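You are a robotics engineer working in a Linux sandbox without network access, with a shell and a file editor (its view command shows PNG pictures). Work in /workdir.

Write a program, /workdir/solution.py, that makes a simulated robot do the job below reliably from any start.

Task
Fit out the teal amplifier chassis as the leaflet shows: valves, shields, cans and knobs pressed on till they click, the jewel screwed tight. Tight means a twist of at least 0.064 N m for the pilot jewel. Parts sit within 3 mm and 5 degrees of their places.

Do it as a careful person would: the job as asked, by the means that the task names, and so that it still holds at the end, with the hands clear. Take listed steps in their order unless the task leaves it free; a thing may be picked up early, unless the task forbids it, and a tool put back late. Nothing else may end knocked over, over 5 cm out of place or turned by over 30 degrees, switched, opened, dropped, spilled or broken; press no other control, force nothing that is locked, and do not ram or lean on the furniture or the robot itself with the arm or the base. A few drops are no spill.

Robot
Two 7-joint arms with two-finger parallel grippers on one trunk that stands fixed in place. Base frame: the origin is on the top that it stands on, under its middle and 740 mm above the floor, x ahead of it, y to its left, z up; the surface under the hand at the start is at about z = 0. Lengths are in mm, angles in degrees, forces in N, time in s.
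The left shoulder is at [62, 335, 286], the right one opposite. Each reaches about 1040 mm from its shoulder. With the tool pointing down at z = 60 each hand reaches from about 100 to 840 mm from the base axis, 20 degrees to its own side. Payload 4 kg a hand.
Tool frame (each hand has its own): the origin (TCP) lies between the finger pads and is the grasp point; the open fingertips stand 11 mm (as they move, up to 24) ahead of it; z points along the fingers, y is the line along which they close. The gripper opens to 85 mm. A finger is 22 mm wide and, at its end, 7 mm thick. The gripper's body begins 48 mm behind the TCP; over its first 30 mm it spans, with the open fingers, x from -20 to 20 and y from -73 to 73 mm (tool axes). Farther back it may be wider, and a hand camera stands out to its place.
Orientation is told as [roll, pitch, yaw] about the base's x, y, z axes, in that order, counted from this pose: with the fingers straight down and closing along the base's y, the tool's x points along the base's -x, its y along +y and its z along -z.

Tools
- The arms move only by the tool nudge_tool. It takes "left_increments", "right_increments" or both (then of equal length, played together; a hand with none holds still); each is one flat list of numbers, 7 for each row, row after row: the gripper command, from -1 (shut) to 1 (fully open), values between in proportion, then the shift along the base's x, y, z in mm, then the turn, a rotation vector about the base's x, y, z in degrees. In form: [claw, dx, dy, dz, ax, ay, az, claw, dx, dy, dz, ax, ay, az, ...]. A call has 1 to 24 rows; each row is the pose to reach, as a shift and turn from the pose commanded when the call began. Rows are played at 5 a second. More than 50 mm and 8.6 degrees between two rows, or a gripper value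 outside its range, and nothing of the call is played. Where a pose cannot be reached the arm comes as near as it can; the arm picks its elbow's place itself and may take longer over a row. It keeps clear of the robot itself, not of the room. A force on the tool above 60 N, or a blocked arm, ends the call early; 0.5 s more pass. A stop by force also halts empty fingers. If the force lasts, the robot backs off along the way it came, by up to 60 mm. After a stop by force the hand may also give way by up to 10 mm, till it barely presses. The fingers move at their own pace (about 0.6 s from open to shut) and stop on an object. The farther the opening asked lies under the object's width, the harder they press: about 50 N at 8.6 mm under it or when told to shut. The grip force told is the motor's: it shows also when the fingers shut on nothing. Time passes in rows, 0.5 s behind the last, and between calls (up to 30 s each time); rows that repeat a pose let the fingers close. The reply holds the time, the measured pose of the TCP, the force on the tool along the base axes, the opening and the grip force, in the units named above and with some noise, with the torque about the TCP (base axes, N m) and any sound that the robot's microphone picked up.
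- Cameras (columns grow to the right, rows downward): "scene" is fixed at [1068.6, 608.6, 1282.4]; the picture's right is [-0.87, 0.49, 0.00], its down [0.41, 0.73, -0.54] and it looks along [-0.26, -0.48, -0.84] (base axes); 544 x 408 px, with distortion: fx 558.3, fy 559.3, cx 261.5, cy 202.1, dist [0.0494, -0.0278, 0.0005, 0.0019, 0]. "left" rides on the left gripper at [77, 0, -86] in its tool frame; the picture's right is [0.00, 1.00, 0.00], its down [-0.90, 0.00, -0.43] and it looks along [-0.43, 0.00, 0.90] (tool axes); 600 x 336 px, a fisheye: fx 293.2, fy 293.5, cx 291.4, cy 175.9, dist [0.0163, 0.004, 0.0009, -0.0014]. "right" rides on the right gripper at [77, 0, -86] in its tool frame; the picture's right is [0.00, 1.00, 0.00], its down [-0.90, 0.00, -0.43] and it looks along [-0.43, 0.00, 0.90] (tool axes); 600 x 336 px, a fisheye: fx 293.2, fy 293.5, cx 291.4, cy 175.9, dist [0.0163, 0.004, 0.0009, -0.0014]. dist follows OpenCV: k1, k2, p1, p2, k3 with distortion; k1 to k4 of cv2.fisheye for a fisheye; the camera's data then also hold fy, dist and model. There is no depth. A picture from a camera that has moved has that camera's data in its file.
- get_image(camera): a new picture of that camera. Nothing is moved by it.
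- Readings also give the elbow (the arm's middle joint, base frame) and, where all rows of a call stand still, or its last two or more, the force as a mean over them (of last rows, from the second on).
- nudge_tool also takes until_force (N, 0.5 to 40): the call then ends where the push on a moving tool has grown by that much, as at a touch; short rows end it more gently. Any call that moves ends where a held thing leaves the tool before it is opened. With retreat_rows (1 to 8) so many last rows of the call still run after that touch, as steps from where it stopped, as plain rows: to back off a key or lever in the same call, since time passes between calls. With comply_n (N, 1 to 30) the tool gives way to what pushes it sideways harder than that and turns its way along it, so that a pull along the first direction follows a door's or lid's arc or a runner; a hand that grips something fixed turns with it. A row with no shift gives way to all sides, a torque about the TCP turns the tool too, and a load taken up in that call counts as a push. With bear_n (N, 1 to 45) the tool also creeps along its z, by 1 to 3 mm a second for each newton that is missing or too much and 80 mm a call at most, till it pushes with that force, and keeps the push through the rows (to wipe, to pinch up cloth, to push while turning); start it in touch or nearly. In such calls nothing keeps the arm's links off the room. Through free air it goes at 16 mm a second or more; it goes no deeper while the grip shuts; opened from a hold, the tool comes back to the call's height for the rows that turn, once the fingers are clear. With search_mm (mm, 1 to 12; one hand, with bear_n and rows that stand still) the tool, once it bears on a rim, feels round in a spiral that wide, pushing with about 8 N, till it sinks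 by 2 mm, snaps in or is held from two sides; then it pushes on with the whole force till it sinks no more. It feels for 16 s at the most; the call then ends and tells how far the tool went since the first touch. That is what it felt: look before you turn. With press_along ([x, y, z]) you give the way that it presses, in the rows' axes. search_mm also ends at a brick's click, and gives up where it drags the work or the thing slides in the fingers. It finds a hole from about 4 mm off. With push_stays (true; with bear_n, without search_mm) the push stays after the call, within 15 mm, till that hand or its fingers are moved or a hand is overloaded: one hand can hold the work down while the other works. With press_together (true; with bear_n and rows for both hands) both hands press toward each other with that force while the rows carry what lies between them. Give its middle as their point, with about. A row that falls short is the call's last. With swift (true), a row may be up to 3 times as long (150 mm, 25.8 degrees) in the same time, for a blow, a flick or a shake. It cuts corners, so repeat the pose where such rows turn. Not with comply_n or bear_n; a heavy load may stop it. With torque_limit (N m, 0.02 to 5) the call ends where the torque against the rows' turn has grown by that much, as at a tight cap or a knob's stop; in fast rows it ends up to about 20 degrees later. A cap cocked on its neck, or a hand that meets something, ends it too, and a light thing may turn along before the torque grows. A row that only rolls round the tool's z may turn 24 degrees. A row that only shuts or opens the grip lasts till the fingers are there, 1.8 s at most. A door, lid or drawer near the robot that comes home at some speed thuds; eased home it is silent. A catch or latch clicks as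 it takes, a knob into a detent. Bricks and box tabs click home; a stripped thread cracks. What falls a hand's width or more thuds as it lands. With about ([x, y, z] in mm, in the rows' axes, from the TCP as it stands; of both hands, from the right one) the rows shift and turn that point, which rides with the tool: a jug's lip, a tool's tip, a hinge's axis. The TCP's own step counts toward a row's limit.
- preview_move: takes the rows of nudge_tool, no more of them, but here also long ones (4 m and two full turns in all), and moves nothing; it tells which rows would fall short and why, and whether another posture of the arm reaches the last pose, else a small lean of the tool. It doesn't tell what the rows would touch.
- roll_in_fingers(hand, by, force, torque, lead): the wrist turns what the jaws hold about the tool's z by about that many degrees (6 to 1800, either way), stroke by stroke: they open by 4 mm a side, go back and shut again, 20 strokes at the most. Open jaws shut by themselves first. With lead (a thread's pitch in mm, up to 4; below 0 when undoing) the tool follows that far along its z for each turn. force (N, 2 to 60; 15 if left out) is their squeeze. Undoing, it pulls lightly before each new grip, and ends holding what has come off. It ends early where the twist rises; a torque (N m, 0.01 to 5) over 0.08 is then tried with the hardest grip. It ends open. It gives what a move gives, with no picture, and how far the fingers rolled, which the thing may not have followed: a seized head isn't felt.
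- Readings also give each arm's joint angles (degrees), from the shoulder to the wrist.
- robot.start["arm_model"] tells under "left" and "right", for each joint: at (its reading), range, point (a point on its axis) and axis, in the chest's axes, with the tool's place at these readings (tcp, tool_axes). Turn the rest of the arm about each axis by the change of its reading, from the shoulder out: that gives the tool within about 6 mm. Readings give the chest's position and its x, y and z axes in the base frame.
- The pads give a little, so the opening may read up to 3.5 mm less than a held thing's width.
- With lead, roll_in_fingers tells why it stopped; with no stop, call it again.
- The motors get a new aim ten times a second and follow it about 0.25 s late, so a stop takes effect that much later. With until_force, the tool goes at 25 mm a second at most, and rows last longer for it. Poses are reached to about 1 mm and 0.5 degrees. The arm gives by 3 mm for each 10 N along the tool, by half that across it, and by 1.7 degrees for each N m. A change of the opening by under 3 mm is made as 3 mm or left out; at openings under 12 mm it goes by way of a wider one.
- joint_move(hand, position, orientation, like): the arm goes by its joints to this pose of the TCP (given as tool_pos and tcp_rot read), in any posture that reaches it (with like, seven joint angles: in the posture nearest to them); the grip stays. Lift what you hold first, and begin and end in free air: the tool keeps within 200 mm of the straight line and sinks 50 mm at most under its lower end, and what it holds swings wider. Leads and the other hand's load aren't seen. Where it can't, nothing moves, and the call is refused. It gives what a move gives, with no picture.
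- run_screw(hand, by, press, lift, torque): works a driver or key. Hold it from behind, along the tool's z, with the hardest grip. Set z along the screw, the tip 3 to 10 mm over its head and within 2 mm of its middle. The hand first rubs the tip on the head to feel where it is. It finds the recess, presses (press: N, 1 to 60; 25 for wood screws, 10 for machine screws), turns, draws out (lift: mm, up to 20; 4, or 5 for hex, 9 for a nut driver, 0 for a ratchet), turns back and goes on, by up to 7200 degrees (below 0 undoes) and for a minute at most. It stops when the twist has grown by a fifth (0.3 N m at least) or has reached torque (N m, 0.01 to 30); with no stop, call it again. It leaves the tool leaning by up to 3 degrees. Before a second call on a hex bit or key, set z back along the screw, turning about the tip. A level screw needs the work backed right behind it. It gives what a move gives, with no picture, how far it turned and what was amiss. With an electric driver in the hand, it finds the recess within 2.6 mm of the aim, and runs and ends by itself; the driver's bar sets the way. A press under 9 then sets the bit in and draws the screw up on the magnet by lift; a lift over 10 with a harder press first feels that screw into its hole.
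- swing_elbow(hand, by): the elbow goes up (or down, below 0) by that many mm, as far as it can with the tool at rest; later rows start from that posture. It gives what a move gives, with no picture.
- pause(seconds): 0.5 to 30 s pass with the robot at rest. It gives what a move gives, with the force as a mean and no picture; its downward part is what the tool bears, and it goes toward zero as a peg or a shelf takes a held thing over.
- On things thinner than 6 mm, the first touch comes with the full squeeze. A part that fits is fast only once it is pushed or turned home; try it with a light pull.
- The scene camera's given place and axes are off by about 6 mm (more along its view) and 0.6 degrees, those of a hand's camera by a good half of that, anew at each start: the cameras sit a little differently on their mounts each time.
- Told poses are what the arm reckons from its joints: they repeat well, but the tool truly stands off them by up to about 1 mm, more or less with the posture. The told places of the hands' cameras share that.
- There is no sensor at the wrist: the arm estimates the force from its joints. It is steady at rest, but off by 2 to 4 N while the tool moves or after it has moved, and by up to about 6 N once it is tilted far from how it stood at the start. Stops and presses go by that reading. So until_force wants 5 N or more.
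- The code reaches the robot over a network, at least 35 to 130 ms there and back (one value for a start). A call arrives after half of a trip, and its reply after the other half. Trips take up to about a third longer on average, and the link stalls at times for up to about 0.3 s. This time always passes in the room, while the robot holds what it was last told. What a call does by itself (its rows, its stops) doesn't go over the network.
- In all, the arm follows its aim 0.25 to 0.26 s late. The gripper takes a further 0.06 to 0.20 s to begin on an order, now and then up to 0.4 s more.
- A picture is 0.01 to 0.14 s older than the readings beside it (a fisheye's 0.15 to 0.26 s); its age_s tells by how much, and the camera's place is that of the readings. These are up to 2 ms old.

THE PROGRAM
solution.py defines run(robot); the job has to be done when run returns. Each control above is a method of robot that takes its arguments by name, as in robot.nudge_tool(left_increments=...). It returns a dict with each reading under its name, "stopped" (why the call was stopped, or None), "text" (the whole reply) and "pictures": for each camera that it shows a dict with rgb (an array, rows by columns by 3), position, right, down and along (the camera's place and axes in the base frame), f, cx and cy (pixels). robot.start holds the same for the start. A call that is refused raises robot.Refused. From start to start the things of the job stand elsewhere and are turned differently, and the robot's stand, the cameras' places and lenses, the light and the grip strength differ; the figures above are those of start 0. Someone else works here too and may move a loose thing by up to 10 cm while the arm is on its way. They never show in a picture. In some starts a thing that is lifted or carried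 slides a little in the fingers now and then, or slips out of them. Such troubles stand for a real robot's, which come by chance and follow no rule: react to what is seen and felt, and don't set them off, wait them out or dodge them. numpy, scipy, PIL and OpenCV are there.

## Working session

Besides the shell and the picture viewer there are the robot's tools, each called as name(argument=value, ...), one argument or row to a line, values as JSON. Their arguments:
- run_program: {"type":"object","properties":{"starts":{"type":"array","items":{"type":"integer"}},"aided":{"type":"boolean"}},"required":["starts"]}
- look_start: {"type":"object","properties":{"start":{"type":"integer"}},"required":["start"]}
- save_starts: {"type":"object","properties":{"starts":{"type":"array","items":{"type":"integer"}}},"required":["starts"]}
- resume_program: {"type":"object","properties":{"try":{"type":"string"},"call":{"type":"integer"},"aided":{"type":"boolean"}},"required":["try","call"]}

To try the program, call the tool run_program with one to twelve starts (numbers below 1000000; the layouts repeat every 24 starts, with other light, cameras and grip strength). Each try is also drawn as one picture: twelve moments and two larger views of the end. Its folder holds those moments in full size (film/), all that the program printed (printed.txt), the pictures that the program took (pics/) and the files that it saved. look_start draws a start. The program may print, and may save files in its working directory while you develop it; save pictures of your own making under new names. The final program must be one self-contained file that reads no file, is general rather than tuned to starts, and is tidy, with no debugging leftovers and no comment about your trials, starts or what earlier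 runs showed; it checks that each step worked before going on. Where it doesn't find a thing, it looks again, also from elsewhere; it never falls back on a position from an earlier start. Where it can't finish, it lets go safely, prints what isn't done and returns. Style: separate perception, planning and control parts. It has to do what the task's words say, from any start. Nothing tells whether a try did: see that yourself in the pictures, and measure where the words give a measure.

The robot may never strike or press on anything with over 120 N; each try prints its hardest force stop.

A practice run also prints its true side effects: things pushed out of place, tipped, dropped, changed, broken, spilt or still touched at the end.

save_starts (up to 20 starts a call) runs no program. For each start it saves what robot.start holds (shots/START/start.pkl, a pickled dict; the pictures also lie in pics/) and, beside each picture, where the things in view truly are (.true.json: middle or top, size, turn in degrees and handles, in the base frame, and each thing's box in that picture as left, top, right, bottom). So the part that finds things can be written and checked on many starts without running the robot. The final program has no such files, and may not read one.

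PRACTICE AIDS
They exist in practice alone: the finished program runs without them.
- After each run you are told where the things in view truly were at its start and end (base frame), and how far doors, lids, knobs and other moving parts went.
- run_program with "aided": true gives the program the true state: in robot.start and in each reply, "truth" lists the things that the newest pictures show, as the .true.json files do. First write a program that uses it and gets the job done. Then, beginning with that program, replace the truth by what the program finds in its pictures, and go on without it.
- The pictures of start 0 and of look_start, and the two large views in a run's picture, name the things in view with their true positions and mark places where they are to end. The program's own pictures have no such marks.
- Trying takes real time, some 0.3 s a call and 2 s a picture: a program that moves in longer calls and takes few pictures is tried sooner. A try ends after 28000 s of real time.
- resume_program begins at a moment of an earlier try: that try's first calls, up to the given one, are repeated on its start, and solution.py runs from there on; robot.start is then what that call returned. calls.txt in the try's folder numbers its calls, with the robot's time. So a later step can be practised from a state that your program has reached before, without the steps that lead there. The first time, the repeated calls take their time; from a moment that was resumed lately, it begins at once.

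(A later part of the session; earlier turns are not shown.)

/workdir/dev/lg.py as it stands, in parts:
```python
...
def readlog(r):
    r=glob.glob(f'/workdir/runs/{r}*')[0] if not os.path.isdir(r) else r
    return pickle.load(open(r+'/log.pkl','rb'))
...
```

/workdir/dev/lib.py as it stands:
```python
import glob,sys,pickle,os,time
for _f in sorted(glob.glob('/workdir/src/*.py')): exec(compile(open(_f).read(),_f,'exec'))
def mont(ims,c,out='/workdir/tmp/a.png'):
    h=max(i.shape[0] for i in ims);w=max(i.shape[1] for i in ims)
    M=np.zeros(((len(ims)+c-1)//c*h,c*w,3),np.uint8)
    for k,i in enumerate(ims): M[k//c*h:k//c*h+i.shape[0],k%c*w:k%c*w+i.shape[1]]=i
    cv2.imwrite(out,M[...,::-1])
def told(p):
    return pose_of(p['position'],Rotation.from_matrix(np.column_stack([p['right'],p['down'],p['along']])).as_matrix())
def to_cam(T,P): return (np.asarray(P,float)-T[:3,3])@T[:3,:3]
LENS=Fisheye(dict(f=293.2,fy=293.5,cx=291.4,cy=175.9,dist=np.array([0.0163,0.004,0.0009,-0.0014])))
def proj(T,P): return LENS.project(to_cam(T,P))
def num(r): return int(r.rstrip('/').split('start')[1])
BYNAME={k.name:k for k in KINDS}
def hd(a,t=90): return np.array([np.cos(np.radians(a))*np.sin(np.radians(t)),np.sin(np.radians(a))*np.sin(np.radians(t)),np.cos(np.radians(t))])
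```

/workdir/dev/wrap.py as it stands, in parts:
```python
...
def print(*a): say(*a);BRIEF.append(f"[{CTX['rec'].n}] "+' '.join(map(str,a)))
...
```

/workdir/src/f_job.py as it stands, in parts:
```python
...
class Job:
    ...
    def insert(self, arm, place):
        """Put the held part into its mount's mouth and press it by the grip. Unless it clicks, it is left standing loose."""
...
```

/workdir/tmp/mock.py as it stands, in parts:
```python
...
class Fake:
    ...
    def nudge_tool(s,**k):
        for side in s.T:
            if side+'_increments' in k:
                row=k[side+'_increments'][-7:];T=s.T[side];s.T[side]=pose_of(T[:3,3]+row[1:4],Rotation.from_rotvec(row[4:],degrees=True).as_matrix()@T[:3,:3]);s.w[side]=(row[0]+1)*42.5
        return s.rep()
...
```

```bash
cd /workdir && cat dev/wrap.py && cat dev/mktask.py && cat tmp/ed.py && cat dev/x_state.py
```

```text
# ---- dev recorder ----
import pickle,traceback,inspect,time as _time
CAP=1700;_run=run;LOG=[];PICS=[];CTX={}
def _r(v,n=1): return np.round(np.asarray(v,float),n).tolist()
def _stack(): return '>'.join(f.function for f in inspect.stack(0)[::-1] if f.function in Job.__dict__ and f.function not in('work','advance'))
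class Rec:
    def __init__(s,robot): s.r=robot;s.start=robot.start;s.Refused=robot.Refused;s.n=0;s.last=robot.start
    def __getattr__(s,name):
        def f(**k):
            if s.n>=CAP: raise KeyboardInterrupt('call cap')
            r=getattr(s.r,name)(**k);s.n+=1;side=k.get('camera') or k.get('hand') or ('left' if 'left_increments' in k else 'right')
            e=dict(n=s.n,name=name,side=side,stack=_stack(),k=k,r={a:b for a,b in r.items() if a!='pictures'})
            job=CTX['job'];arm=job.arms[side]
            if name=='get_image':
                p=dict(r['pictures'][side]);p['jpg']=cv2.imencode('.jpg',p.pop('rgb')[...,::-1],[cv2.IMWRITE_JPEG_QUALITY,97,cv2.IMWRITE_JPEG_SAMPLING_FACTOR,cv2.IMWRITE_JPEG_SAMPLING_FACTOR_444])[1]
                b=lambda q:(q.kind.name,q.centre,q.axis,q.sureness,q.evidence)
                e.update(pic=p,tool=arm.pose,width=arm.reading('width'),mount=arm.camera.mount,held=b(arm.held) if arm.held else None,loose=[b(q) for q in job.bench.loose],chassis=job.bench.chassis,board=job.bench.board,scenery=job.bench.scenery,fitted=[(q.kind.name,q.xy) for q in job.bench.fitted])
            else: s.last=r
            LOG.append(e);return r
        return f
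TRACE=open('trace.txt','w');_print=print;BRIEF=[]
def say(*a): _print(f"[{CTX['rec'].n} t{CTX['rec'].last['time']:.0f}]",*a,file=TRACE,flush=True)
def print(*a): say(*a);BRIEF.append(f"[{CTX['rec'].n}] "+' '.join(map(str,a)))
def _truth(kind,centre):
    for e in LOG[::-1][:1]:
        c=[t for t in e['r'].get('truth',[]) if t['name']==kind.name]
        c=[t for t in c if np.linalg.norm(t['centre']-centre)<130]
        if c: return min(c,key=lambda t:np.linalg.norm(t['centre']-centre))
def _wrap(cls,name,before=None,after=None):
    g=getattr(cls,name)
    def f(self,*a,**k):
        st=before(self,*a,**k) if before else None
        r=g(self,*a,**k)
        if after: after(self,r,st,*a,**k)
        return r
    setattr(cls,name,f)
def _err(b):
    t=_truth(b.kind,b.centre)
    return f"err {_r(b.centre-t['centre'])} tilt {b.tilt:.0f}/{t['tilt']}" if t else ''
def _pick(s,m):
    g=np.linalg.inv(m.part.frame)@m.grasp
    say('PICK',m.side,m.part.kind.name,_r(m.part.centre,0),_err(m.part),f"sure {m.part.sureness:.1f} lean {angle_between(m.grasp[:3,2],-UP):.0f} grip {angle_between(g[:3,2],-UP):.0f} merit {m.merit:.1f} ->",'SEAT' if m.final else ('UP' if m.goal.tilt<1 else 'LIE',_r(m.goal.centre,0)))
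_wrap(Job,'pick',_pick)
_fh=find_slide
def find_slide(part,view):
    d=_fh(part,view);say('  held',_err(part),f'| SLIDE {d}' if d else '');return d
def _foot(arm): return _r(apply(np.linalg.inv(CTX['job'].bench.chassis),[arm.held.moved(arm.pose).at(0)])[0]) if arm.held else None
def _push(s,r,st,f,floor):
    F=s.reading('force')-s.unloaded
    CTX.setdefault('td',[]).append(f"{_foot(s) or _r(s.pose[2,3])}@{F[2]:.0f}/{np.hypot(*F[:2]):.0f}{'S' if 'snap' in s.sounds else ''}".replace(' ',''))
def _flush(*a,**k):
    if CTX.get('td'): t=CTX.pop('td');say('  pushes',len(t),*(t if len(t)<9 else t[:3]+['..']+t[-4:]))
    if CTX.get('ro'): t=CTX.pop('ro');say('  rolls',len(t),sum(a for a,b in t),[(a,i) for i,(a,b) in enumerate(t) if b])
_wrap(Arm,'push',None,_push)
_wrap(Arm,'rise',_flush)
_wrap(Arm,'untangle',lambda s:say('  UNTANGLE',s.side,_r(s.reading('joint angles'),0),round(s.sag)))
_wrap(Arm,'feel_round',None,lambda s,r,st,*a:CTX.setdefault('td',[]).append(f"spiral{_foot(s)}".replace(' ','')))
_wrap(Arm,'roll',None,lambda s,r,st,*a,**k:CTX.setdefault('ro',[]).append(r))
_wrap(Job,'fasten',lambda s,p,q:say('  FASTEN',p.kind.name,p.xy,'top',p.seat+p.kind.length))
_wrap(Arm,'lift_to',None,lambda s,r,st,h:CTX.setdefault('td',[]).append('CAUGHT') if not r else None)
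_wrap(Job,'line_up',_flush)
_wrap(Job,'recover',_flush)
_wrap(Job,'recover',lambda s:say('  RECOVER',[(a.side,a.reply['stopped'],a.sounds) for a in s.arms.values() if a.reply['stopped'] or a.sounds]))
_wrap(Job,'survey',None,lambda s,r,st:say('  survey',s.counted,len(s.bench.fitted)))
_wrap(Bench,'refit_chassis',lambda s,v:s.chassis,lambda s,r,st,v:say('  refit',r,_r(apply(np.linalg.inv(st)@s.chassis,[(*CTX['place'].xy,0)])[0][:2]-CTX['place'].xy),_r(heading_of(s.chassis[:3,0]))))
_wrap(Job,'advance',lambda s,p:CTX.update(place=p))
_wrap(Job,'get_to_know_bench',None,lambda s,r,st:say('chassis',_r(s.bench.chassis[:2,3]),_r(heading_of(s.bench.chassis[:3,0])),len(s.bench.scenery),s.bench.part_count))
_wrap(Job,'__init__',None,lambda s,r,st,*a:CTX.update(job=s))
def run(robot):
    CTX['rec']=Rec(robot);t=_time.process_time()
    try: _run(CTX['rec'])
    except KeyboardInterrupt: print('CAP')
    except BaseException: print(traceback.format_exc())
    print('cpu',round(_time.process_time()-t),'calls',len(LOG),'pics',sum('pic' in e for e in LOG),'MB',__import__('resource').getrusage(0).ru_maxrss//1000)
    _print('\n'.join(BRIEF)[-500:])
    pickle.dump(dict(log=LOG,start={k:v for k,v in robot.start.items() if k!='pictures'}),open('log.pkl','wb'))
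"""mktask.py runs...: labelled pictures of aided task runs -> data/<run>.pkl"""
from lg import *
from label import *
from mkdata import pack,shift,leaf
from calib import calib
from scipy.optimize import linear_sum_assignment as lsa
SC=pickle.load(open('/workdir/tmp/scenes.pkl','rb'))
def place_of(k,xy): return [p for st in LEAFLET_STEPS for p in st if p.kind.name==k and p.xy==xy][0]
def cal_of(r,P):
    f=r+'/cal.pkl'
    if not os.path.exists(f):
        sh=[dict(e['pic'],rgb=rgb_of(e),side=e['side'],truth=e['r']['truth']) for e in P if 'get_to_know_bench>circle' in e['stack']]
        c=calib(sh);pickle.dump({k:c[k] for k in('mount','chassis','med','n')},open(f,'wb'))
    return pickle.load(open(f,'rb'))
def scenes(r,D=None):
    """for each picture: (entry, camera pose, chassis, bodies with .w weights, unsure bodies, held body in tool frame)"""
    D=D or readlog(r);n=num(r)%24;P=[e for e in D['log'] if 'pic' in e];c=cal_of(r,P)
    known=collections.defaultdict(dict)
    for e in P:
        for k,p,a,su,ev in e['loose']: known[k][tuple(p.round(2))]=(p,a,e['n'])
    state=[dict(name=k,centre=np.array(p,float),axis=a,ok=ok,tilt=angle_between(a,UP),first=True) for k,p,a,ok in SC[n]]
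    ch0=P[0]['r']['truth'][0];out=[];holds=collections.defaultdict(list)
    for e in P:
        T=e['r']['truth'];ch=c['chassis'];tc=[t for t in T if 'chassis' in t['name']]
        if tc:
            d=np.subtract(tc[0]['centre'],ch0['centre'])
            if np.linalg.norm(d)>3 or abs(wrap(tc[0]['yaw']-ch0['yaw']))>1: ch=level_pose(*tc[0]['centre'][:2],tc[0]['yaw'])
            else: ch=shifted(ch,.7*d)
        for kind in PART_KINDS:
            A=[s for s in state if s['name']==kind.name];B=[t for t in T if t['name']==kind.name]
            for s in A: s['now']=False
            if not B: continue
            for i,j in zip(*lsa(np.sqrt(np.linalg.norm(np.array([s['centre'] for s in A])[:,None]-[t['centre'] for t in B],axis=-1)))):
                s,t=A[i],B[j];p=np.array(t['centre']);s['now']=True
                if np.linalg.norm(p-s['centre'])<2.1 and abs(t['tilt']-s['tilt'])<3 and s['ok']: s['centre']=p;continue
                s['first']=False;near=sorted([(np.linalg.norm(q-p)+abs(angle_between(a,UP)-t['tilt'])/3,m,a) for q,a,m in known[kind.name].values() if m>e['n']-40 and np.linalg.norm(q-p)<25],key=lambda x:x[0])
                ax,ok=UP,t['tilt']<3
                if not ok and near:
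                    a=near[0][2]
                    if abs(t['tilt']-90)<5: ax=max((hd(t['yaw']+k,t['tilt']) for k in(90,-90)),key=lambda q:q@a);ok=ax@a>.93
                    else: ax=hd(heading_of(a),t['tilt']);ok=near[0][0]<4
                s.update(centre=p,axis=ax,ok=ok,tilt=t['tilt'])
        bodies=[];unsure=[];held=None;rest=list(state)
        for k,xy in e['fitted']:
            b=place_of(k,xy).seated.moved(ch);b.w=1.5;bodies.append(b);A=[s for s in rest if s['name']==k]
            s=min(A,key=lambda s:np.linalg.norm(s['centre']-b.centre)*s['now']+20*(not s['now']));rest=[q for q in rest if q is not s]
            if s['now'] and np.linalg.norm(s['centre']-b.centre)>3: unsure.append(b)
        if e['held']:
            h=Body(BYNAME[e['held'][0]],*e['held'][1:3]);w=h.moved(e['tool']);A=[s for s in rest if s['name']==h.kind.name]
            if not A: break
            s=min(A,key=lambda s:np.linalg.norm(s['centre']-w.centre)*s['now']+45*(not s['now']))
            if h.kind.width-6<e['width']:
                rest=[q for q in rest if q is not s];ok=True
                if s['now']:
                    h.centre=apply(np.linalg.inv(e['tool']),[s['centre']])[0];ok=abs(s['tilt']-w.tilt)<3.6 and abs(h.centre[1])<3;h.centre[1]=0
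                    s['ok']=False
                else: s.update(centre=w.centre,ok=False,first=False);ok=h.kind is JEWEL
                held=h;held.ok=ok;holds[(e['side'],h.kind.name,round(e['held'][2][0],3),round(e['held'][2][2],3))].append(h)
        for s in rest:
            if s['name']==JEWEL.name and not s['now'] and not s['first']:
                q=[x for x in e['loose'] if x[0]==JEWEL.name]
                if q: s.update(centre=q[0][1],axis=q[0][2],ok=q[0][4]>0)
            b=Body(BYNAME[s['name']],s['centre'],s['axis']);b.w=.35 if s['first'] else 3 if s['tilt']<3 and b.kind not in(KNOB,JEWEL) else 1.;bodies.append(b)
            if not s['ok']: unsure.append(b)
        plugs=[t for t in T if 'patch plug' in t['name']];fx=fixed_bodies(ch,np.add((640,10),shift[n]))
        if any(min(np.linalg.norm(b.centre-t['centre']) for b in fx if b.kind is LEAD_PLUG)>9 for t in plugs): break
        out.append([e,told(e['pic'])@c['mount'][e['side']],ch,bodies+fx,unsure,held])
    for H in holds.values():
        C=np.array([h.centre for h in H])
        for h,p in zip(H,C): h.centre=C[np.linalg.norm(C-p,axis=1)<2.2].mean(0)
    return out,c
if __name__=='__main__':
  for r in sys.argv[1:]:
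    n=num(r)%24;S,c=scenes(r);out=[];seen=[];mat=np.add((640,10),shift[n]);nh=nu=0
    for e,T,ch,B,un,held in S:
        key=(len(e['fitted']),e['held'] and e['held'][0])
        if sum(k==key and np.linalg.norm(t[:3]-T[:3])<12 for k,t in seen)>0: continue
        if 'survey' in e['stack'] and sum(k==key for k,t in seen)>45: continue
        seen.append((key,T))
        if held: b=held.moved(e['tool']);b.w=1.2;B=B+[b];un=un+([] if held.ok else [b]);nh+=held.ok
        rgb=rgb_of(e);ids,table=render(T,rgb,B,ch,mat,leaf[n],finger_mask(LENS,c['mount'][e['side']],e['width'],(336,600)),un);nu+=len(un)>0
        cen=np.array([proj(T,b.centre) for b in B]);w=np.ones(len(table),'f4')
        for j in range(3,len(table)):
            b=B[np.argmin(np.linalg.norm(cen-table[j,1:3],axis=1))];w[j]=getattr(b,'w',.7)*(5 if held and b is B[-1] else 1)
        out.append(pack(rgb,ids,np.column_stack([table,w])))
    pickle.dump(out,open(f'/workdir/data/{os.path.basename(r)}.pkl','wb'));print(r[-11:],len(S),len(out),'held',nh,'with unsure',nu,'cal',c['n'],round(c['med'],2),flush=True)
def sub(f,a,b):
    f=f if '/' in f else '/workdir/src/'+f
    s=open(f).read();assert s.count(a)==1,(f,a,s.count(a));open(f,'w').write(s.replace(a,b))
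def between(f,a,b,new):
    f=f if '/' in f else '/workdir/src/'+f
    s=open(f).read();assert s.count(a)==1,(f,a,s.count(a));i=s.index(a);j=s.index(b,i+1) if b else len(s);open(f,'w').write(s[:i]+new+s[j:])
import pickle,os,glob
def _state(robot):
    k=int(os.getcwd().split('start')[-1].split('_')[0]);D=pickle.load(open(f'/workdir/runs/033_start{k}/log.pkl','rb'));e=D['log'][{77:463,81:442,74:562}[k]-1]
    prev=[q for q in D['log'] if 'pic' not in q and q['n']<e['n']][-1]['r'];robot.start.update({k:v for k,v in {**D['start'],**prev}.items() if k not in robot.start})
    J=Job(robot);b=J.bench;b.chassis,b.board,b.scenery=e['chassis'],e['board'],e['scenery'];BY={k.name:k for k in KINDS}
    b.loose=[Body(BY[k],*q) for k,*q in e['loose']];b.fitted=[p for k,xy in e['fitted'] for st in LEAFLET_STEPS for p in st if p.kind.name==k and p.xy==xy]
    arm=J.arms[e['side']];arm.camera.mount=e['mount'];arm.held=Body(BY[e['held'][0]],*e['held'][1:3]);arm.opening=0
    place=min((p for st in LEAFLET_STEPS for p in st if p.kind is arm.held.kind),key=lambda p:np.linalg.norm(b.seat(p).centre[:2]-arm.foot[:2]))
    return J,arm,place
```

```bash
cd /workdir && cat tmp/ln.py; python3 tmp/ln.py 043 "commanded pose" | sed -E 's/[0-9.]+/N/g' | cut -c1-260 | sort | uniq -c | sort -rn | head -20; cat dev/lg.py | head -70
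```

```text
import sys;sys.path.insert(0,'/workdir/dev')
from lg import *
import re
for r in sorted(glob.glob(f'/workdir/runs/{sys.argv[1]}*')):
    if not os.path.exists(r+'/log.pkl'): continue
    D=readlog(r);out=[];last=-9
    for e in D['log']:
        h=[l for l in e['r']['text'].splitlines() if not l.startswith(('left_','right_','chest','time','heard','stopped','stops so','hardest','truth','left joints','right joints','fingers rolled'))]
        h=[l for l in h if re.search(sys.argv[2],l)]
        if h and 'pic' not in e:
            s=e['side'];T=tool(e['r'],s)
            if e['n']>last+3: out.append(f"   {e['n']} {s[0]} {e['stack'][-30:]} {np.round(T[:3,3]).tolist()} lean {angle_between(T[:3,2],-UP):.0f} sag {Posture(s,T).elbow[2]-e['r'][s+'_elbow'][2]:.0f} {str(h)[:130]}")
            last=e['n']
    if out: print(r[-11:],*out[:6],sep='\n')
"""lg.py run a b [text]: calls a..b of a recorded run"""
from lib import *
def tool(r,s): return pose_of(r[s+'_tool_pos'],Rotation.from_euler('xyz',r[s+'_tcp_rot'],degrees=True).as_matrix()@TOOL_DOWN)
def readlog(r):
    r=glob.glob(f'/workdir/runs/{r}*')[0] if not os.path.isdir(r) else r
    return pickle.load(open(r+'/log.pkl','rb'))
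def rgb_of(e): return cv2.imdecode(e['pic']['jpg'],cv2.IMREAD_COLOR_RGB)
if __name__=='__main__':
    D=readlog(sys.argv[1]);a,b=int(sys.argv[2]),int(sys.argv[3]);last=D['start'];R=lambda v,n=0:np.round(v,n).astype(float if n else int).tolist()
    for e in D['log']:
        r=e['r'];s=e['side']
        if a<=e['n']<=b:
            if 'pic' in e: print(e['n'],s[0],'PIC',e['stack'])
            else:
                k=dict(e['k']);x=''
                if s+'_increments' in k:
                    rows=np.reshape(k.pop(s+'_increments'),(-1,7));T=tool(last,s);G=pose_of(T[:3,3]+rows[-1,1:4],Rotation.from_rotvec(rows[-1,4:],degrees=True).as_matrix()@T[:3,:3]);N=tool(r,s);P=Posture(s,G)
                    x=f"rows {len(rows)} miss {R(N[:3,3]-G[:3,3],1)} {np.linalg.norm(turn_vector(N[:3,:3]@G[:3,:3].T)):.1f} model {R([P.reach,P.swing,P.bend,P.twist])}"
                print(e['n'],s[0],e['stack'].split('>')[-1],f"t{r['time']:.0f}",R(r[s+'_tool_pos'],1),R(r[s+'_tcp_rot']),x,'J',R(r[s+'_joint angles']),'F',R(r[s+'_force']),'w',r[s+'_width'],k or '',(r['stopped'] or '')[:150])
                if len(sys.argv)>4: print('   ',[l for l in r['text'].splitlines() if not l.startswith(('left_','right_','chest','time'))])
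        if 'pic' not in e: last=r
def bench_at(D,n):
    e=[e for e in D['log'] if 'pic' in e and e['n']<=n][-1];b=Bench([]);b.chassis,b.board,b.scenery=e['chassis'],e['board'],e['scenery']
    b.loose=[Body(BYNAME[k],*q) for k,*q in e['loose']];b.fitted=[p for k,xy in e['fitted'] for st in LEAFLET_STEPS for p in st if p.kind.name==k and p.xy==xy];return b
def nearest(D,n,top=4):
    e=D['log'][n-1];s=e['side'];T=tool(e['r'],s);b=bench_at(D,n);sp=hand_spheres(e['r'][s+'_width']);P=apply(T,sp[:,:3]);out=[]
    for so in b.obstacles().solids:
        o=Obstacles();o.solids=[so];d=o.distances(P,sp[:,3],30);k=d.argmin();out.append((round(float(d[k]),1),np.round(so[0][:3,3]).tolist(),so[1].round().tolist(),sp[k].round().tolist(),P[k].round().tolist()))
    for o in sorted(out)[:top]: print(o)
```

```bash
cd /workdir/dev && cat > ../tmp/stp.py <<'E'
import sys;sys.path.insert(0,'/workdir/dev')
from lg import *
import re
C=collections.Counter()
for r in sorted(glob.glob('/workdir/runs/043*')):
    if not os.path.exists(r+'/log.pkl'): continue
    for e in readlog(r)['log']:
        if e['r']['stopped']: C[(e['name'],tuple(k for k in e['k'] if 'incre' not in k),re.sub(r'[-0-9.]+','N',e['r']['stopped'])[:330])]+=1
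for k,v in C.most_common(): print(v,k)
E
python3 ../tmp/stp.py; python3 lg.py 043_start91 403 412 t | cut -c1-420
```

```text
54 ('nudge_tool', ('until_force',), "stopped in row N (left hand): the force on the tool changed by as much as was asked; the commanded pose now lies on the row's line, as far along as the tool got")
49 ('nudge_tool', ('until_force',), "stopped in row N (right hand): the force on the tool changed by as much as was asked; the commanded pose now lies on the row's line, as far along as the tool got")
32 ('nudge_tool', ('bear_n', 'search_mm', 'press_along'), 'stopped in row N (left hand): it sank and bears again, or is held from two sides; the commanded pose is now the measured one')
25 ('roll_in_fingers', ('hand', 'by', 'force', 'torque', 'lead'), 'the twist at the wrist rose to the torque asked for')
19 ('nudge_tool', ('bear_n', 'search_mm', 'press_along'), 'stopped in row N (right hand): it sank and bears again, or is held from two sides; the commanded pose is now the measured one')
10 ('nudge_tool', (), 'stopped in row N (right hand): the held thing left the tool; the commanded pose is now the measured one')
3 ('nudge_tool', (), 'stopped in row N (left hand): the held thing left the tool; the commanded pose is now the measured one')
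3 ('nudge_tool', (), 'stopped in row N (left hand): the arm was blocked (hand on something outside); the commanded pose is now the measured one')
3 ('nudge_tool', (), 'stopped in row N (left hand): the arm was blocked; the commanded pose is now the measured one')
2 ('nudge_tool', (), 'stopped in row N (left hand): the force on the tool passed its limit at N N (the readings are from after the stop); the commanded pose is now the measured one')
1 ('nudge_tool', (), 'stopped in row N (right hand): the force on the tool passed its limit at N N (the readings are from after the stop); the commanded pose is now the measured one')
403 l dab t820 [583.6, 28.0, 100.8] [0, 0, 120] rows 3 miss [0.2, 0.0, 3.5] 0.1 model [617, 0, 62, 30] J [22, 52, -17, 66, 15, 64, 21] F [0, 0, 7] w 26.0  
    ["left joints allow a turn about the tool's z of: [180.0, -230.0]"]
404 l dab t821 [583.7, 28.0, 100.7] [0, 0, 120] rows 3 miss [0.1, 0.0, 2.1] 0.2 model [617, 0, 62, 30] J [22, 52, -17, 66, 15, 64, 21] F [-1, 1, 12] w 26.0  
    ["left joints allow a turn about the tool's z of: [180.0, -230.0]"]
405 l dab t838 [580.9, 30.0, 100.5] [0, 1, 119] rows 5 miss [-2.8, 2.0, -0.2] 1.0 model [618, 0, 63, 30] J [21, 51, -17, 68, 15, 62, 21] F [2, -5, 7] w 26.0 {'bear_n': 10.0, 'search_mm': 2.5, 'press_along': [0, 0, -1]} 
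    ["left joints allow a turn about the tool's z of: [180.0, -230.0]", 'the left tool went since the first touch: [-2.8, 1.7, -0.3]']
406 l lift t839 [580.7, 30.1, 100.4] [0, 1, 120] rows 5 miss [-0.2, 0.1, -4.5] 0.8 model [611, 0, 61, 31] J [21, 51, -17, 69, 14, 61, 21] F [4, -6, 0] w 26.0 {'until_force': np.float64(17.2)} 
    ["left joints allow a turn about the tool's z of: [180.0, -230.0]"]
407 l dab t840 [581.2, 29.8, 100.5] [0, 0, 121] rows 1 miss [-1.4, 2.1, 0.1] 0.4 model [615, 0, 62, 29] J [22, 52, -17, 67, 14, 63, 20] F [2, -4, 0] w 26.0 {'until_force': 14.0} 
    ["left joints allow a turn about the tool's z of: [180.0, -230.0]"]
408 l lift t841 [581.0, 30.0, 100.5] [0, 1, 121] rows 2 miss [1.4, -2.0, 4.4] 0.5 model [611, 0, 62, 29] J [22, 51, -16, 68, 14, 62, 20] F [4, -7, 5] w 26.0  
    ["left joints allow a turn about the tool's z of: [180.0, -230.0]"]
409 l lift t846 [578.0, 34.4, 152.1] [0, -1, 122] rows 19 miss [-3.0, 4.4, -6.8] 1.2 model [626, 0, 69, 29] J [22, 48, -17, 64, 13, 70, 21] F [0, 1, -1] w 25.5 {'until_force': np.float64(15.6)} 
    ["left joints allow a turn about the tool's z of: [180.0, -230.0]"]
410 l travel t851 [666.7, 190.0, 77.2] [0, -1, 16] rows 24 miss [-0.2, 0.2, -0.3] 0.2 model [628, 0, 62, 150] J [-2, 60, -37, 62, 35, 68, 131] F [0, -1, 2] w 25.5  
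    ["left joints allow a turn about the tool's z of: [50.0, -350.0]"]
411 l travel t853 [666.8, 190.0, 77.5] [0, -1, 16]  J [7, 55, -13, 63, 12, 63, 144] F [0, -1, 0] w 25.5 {'hand': 'left', 'by': 32.11839312584095} 
    []
412 l travel t855 [670.5, 185.6, 72.7] [0, 0, 15] rows 6 miss [0.4, 0.4, -0.2] 0.4 model [635, 0, 63, 151] J [7, 56, -13, 61, 12, 64, 144] F [-1, 1, 2] w 25.5  
    ["left joints allow a turn about the tool's z of: [50.0, -360.0]"]
```

```bash
cd /workdir && cp solution.py tmp/sol_043.py && cat > solution.py <<'E'
import numpy as np
def run(robot):
    r=robot.start;s='left'
    def show(t,r): print(t,r['time'],r[s+'_tool_pos'],r[s+'_tcp_rot'],r[s+'_force'],r[s+'_width'],r['stopped'],[l for l in r['text'].splitlines() if l.startswith('heard')])
    show('start',r)
    try:
        r=robot.joint_move(hand=s,position=list(map(float,r[s+'_tool_pos'])),orientation=list(map(float,r[s+'_tcp_rot'])),like=list(map(float,r[s+'_joint angles'])))
        show('jm',r);print(r['text'][-300:])
    except robot.Refused as e: print('refused',e)
    for dz in (0,2,2,2,10,40):
        r=robot.nudge_tool(left_increments=[-1,0,0,dz/2,0,0,0]+[-1,0,0,dz,0,0,0]*2);show(dz,r)
E
```

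```text
(no output)
```

resume_program(
  try="043_start91",
  call=405,
  aided=true,
)

```text
start 91: the program ran to its end; ended at 846 s after 7 calls; force stops 0; side effects: va shield0 is still touched; picture: runs/044_start91/film.png
truly, at the start (base frame, mm): valve amplifier chassis middle [644.0, 25.0, 62.0], turned 175.0 degrees; small valve middle [550.0, 261.0, 22.0], turned 13.0 degrees; small valve middle [753.0, 180.0, 22.0], turned -3.0 degrees; small valve middle [724.0, 221.0, 22.0], turned -22.0 degrees; valve shield middle [560.0, 364.0, 19.0], turned 21.0 degrees; valve shield middle [662.0, 330.0, 25.0], turned 143.0 degrees; valve shield middle [554.0, -453.0, 13.0], turned -48.0 degrees; power valve middle [832.0, -276.0, 21.0], turned -90.0 degrees; power valve middle [610.0, 385.0, 18.0], turned 85.0 degrees; rectifier valve middle [452.0, -242.0, 16.0], turned -150.0 degrees; capacitor can middle [458.0, -301.0, 21.0], turned -132.0 degrees; capacitor can middle [647.0, -276.0, 28.0], turned 180.0 degrees; control knob middle [816.0, -241.0, 10.0], turned 125.0 degrees; control knob middle [727.0, -419.0, 22.0], turned -67.0 degrees; control knob middle [564.0, 208.0, 22.0], turned 134.0 degrees; control knob middle [700.0, 275.0, 22.0], turned 81.0 degrees
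truly, at the end (base frame, mm): valve amplifier chassis middle [644.0, 25.0, 62.0], turned 175.0 degrees; small valve middle [581.0, 30.0, 86.0], turned 92.0 degrees; small valve middle [644.0, 23.0, 86.0], turned 103.0 degrees; small valve middle [521.0, 34.0, 86.0], turned 90.0 degrees; valve shield middle [581.0, 30.0, 152.0], turned 116.0 degrees; valve shield middle [644.0, 23.0, 88.0], turned 58.0 degrees; valve shield middle [554.0, -453.0, 13.0], turned -48.0 degrees; power valve middle [627.0, -40.0, 105.0], turned -9.0 degrees; power valve middle [559.0, -34.0, 105.0], turned 142.0 degrees; rectifier valve middle [695.0, -46.0, 98.0], turned -162.0 degrees; capacitor can middle [457.0, -300.0, 21.0], turned -142.0 degrees; capacitor can middle [648.0, -276.0, 28.0], turned -180.0 degrees; control knob middle [816.0, -241.0, 10.0], turned 125.0 degrees; control knob middle [727.0, -419.0, 22.0], turned -67.0 degrees; control knob middle [564.0, 208.0, 22.0], turned 134.0 degrees; control knob middle [700.0, 275.0, 22.0], turned 81.0 degrees
start 837.7 [580.8, 29.7, 100.4] [-0.1, 0.9, 119.4] [2.4, -5.4, 6.8] 26.0 None []
jm 838.6 [580.8, 29.7, 100.4] [-0.1, 0.9, 119.5] [-0.1, -0.2, -0.1] 26.0 None []
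ce: [1.9, 2.3, -0.9]
right_ft_torque: [-0.5, 0.35, -0.07]
right_width: 49.7
right_gripper_force: 0.1
right_joint angles: [-12.1, 24.5, 26.0, 76.5, -10.2, 81.3, 37.5]
right_elbow: [232.0, -373.1, 667.9]
chest position: [0.0, -0.1, 285.8]
chest axes: [[1.0, 0.0, 0.0], [0.0, 1.0, 0.0], [0.0, 0.0, 1.0]]
0 839.8 [580.8, 29.7, 100.4] [-0.1, 0.9, 119.4] [0.2, -0.1, -0.9] 26.0 None []
2 841.0 [580.7, 30.0, 102.7] [-0.1, 0.9, 119.4] [-0.1, 0.0, -2.2] 26.0 None []
2 842.2 [581.0, 30.0, 104.9] [-0.1, 0.9, 119.4] [0.0, -0.2, -1.6] 26.0 None []
2 843.4 [580.9, 29.8, 106.8] [-0.1, 0.9, 119.4] [-0.5, -0.2, -1.3] 26.0 None []
10 844.6 [580.9, 29.9, 117.1] [-0.1, 0.9, 119.4] [-0.1, 1.5, -1.5] 26.0 None []
40 845.8 [581.1, 29.7, 157.0] [-0.1, 0.9, 119.4] [-0.1, 0.1, -1.0] 26.0 None []
```

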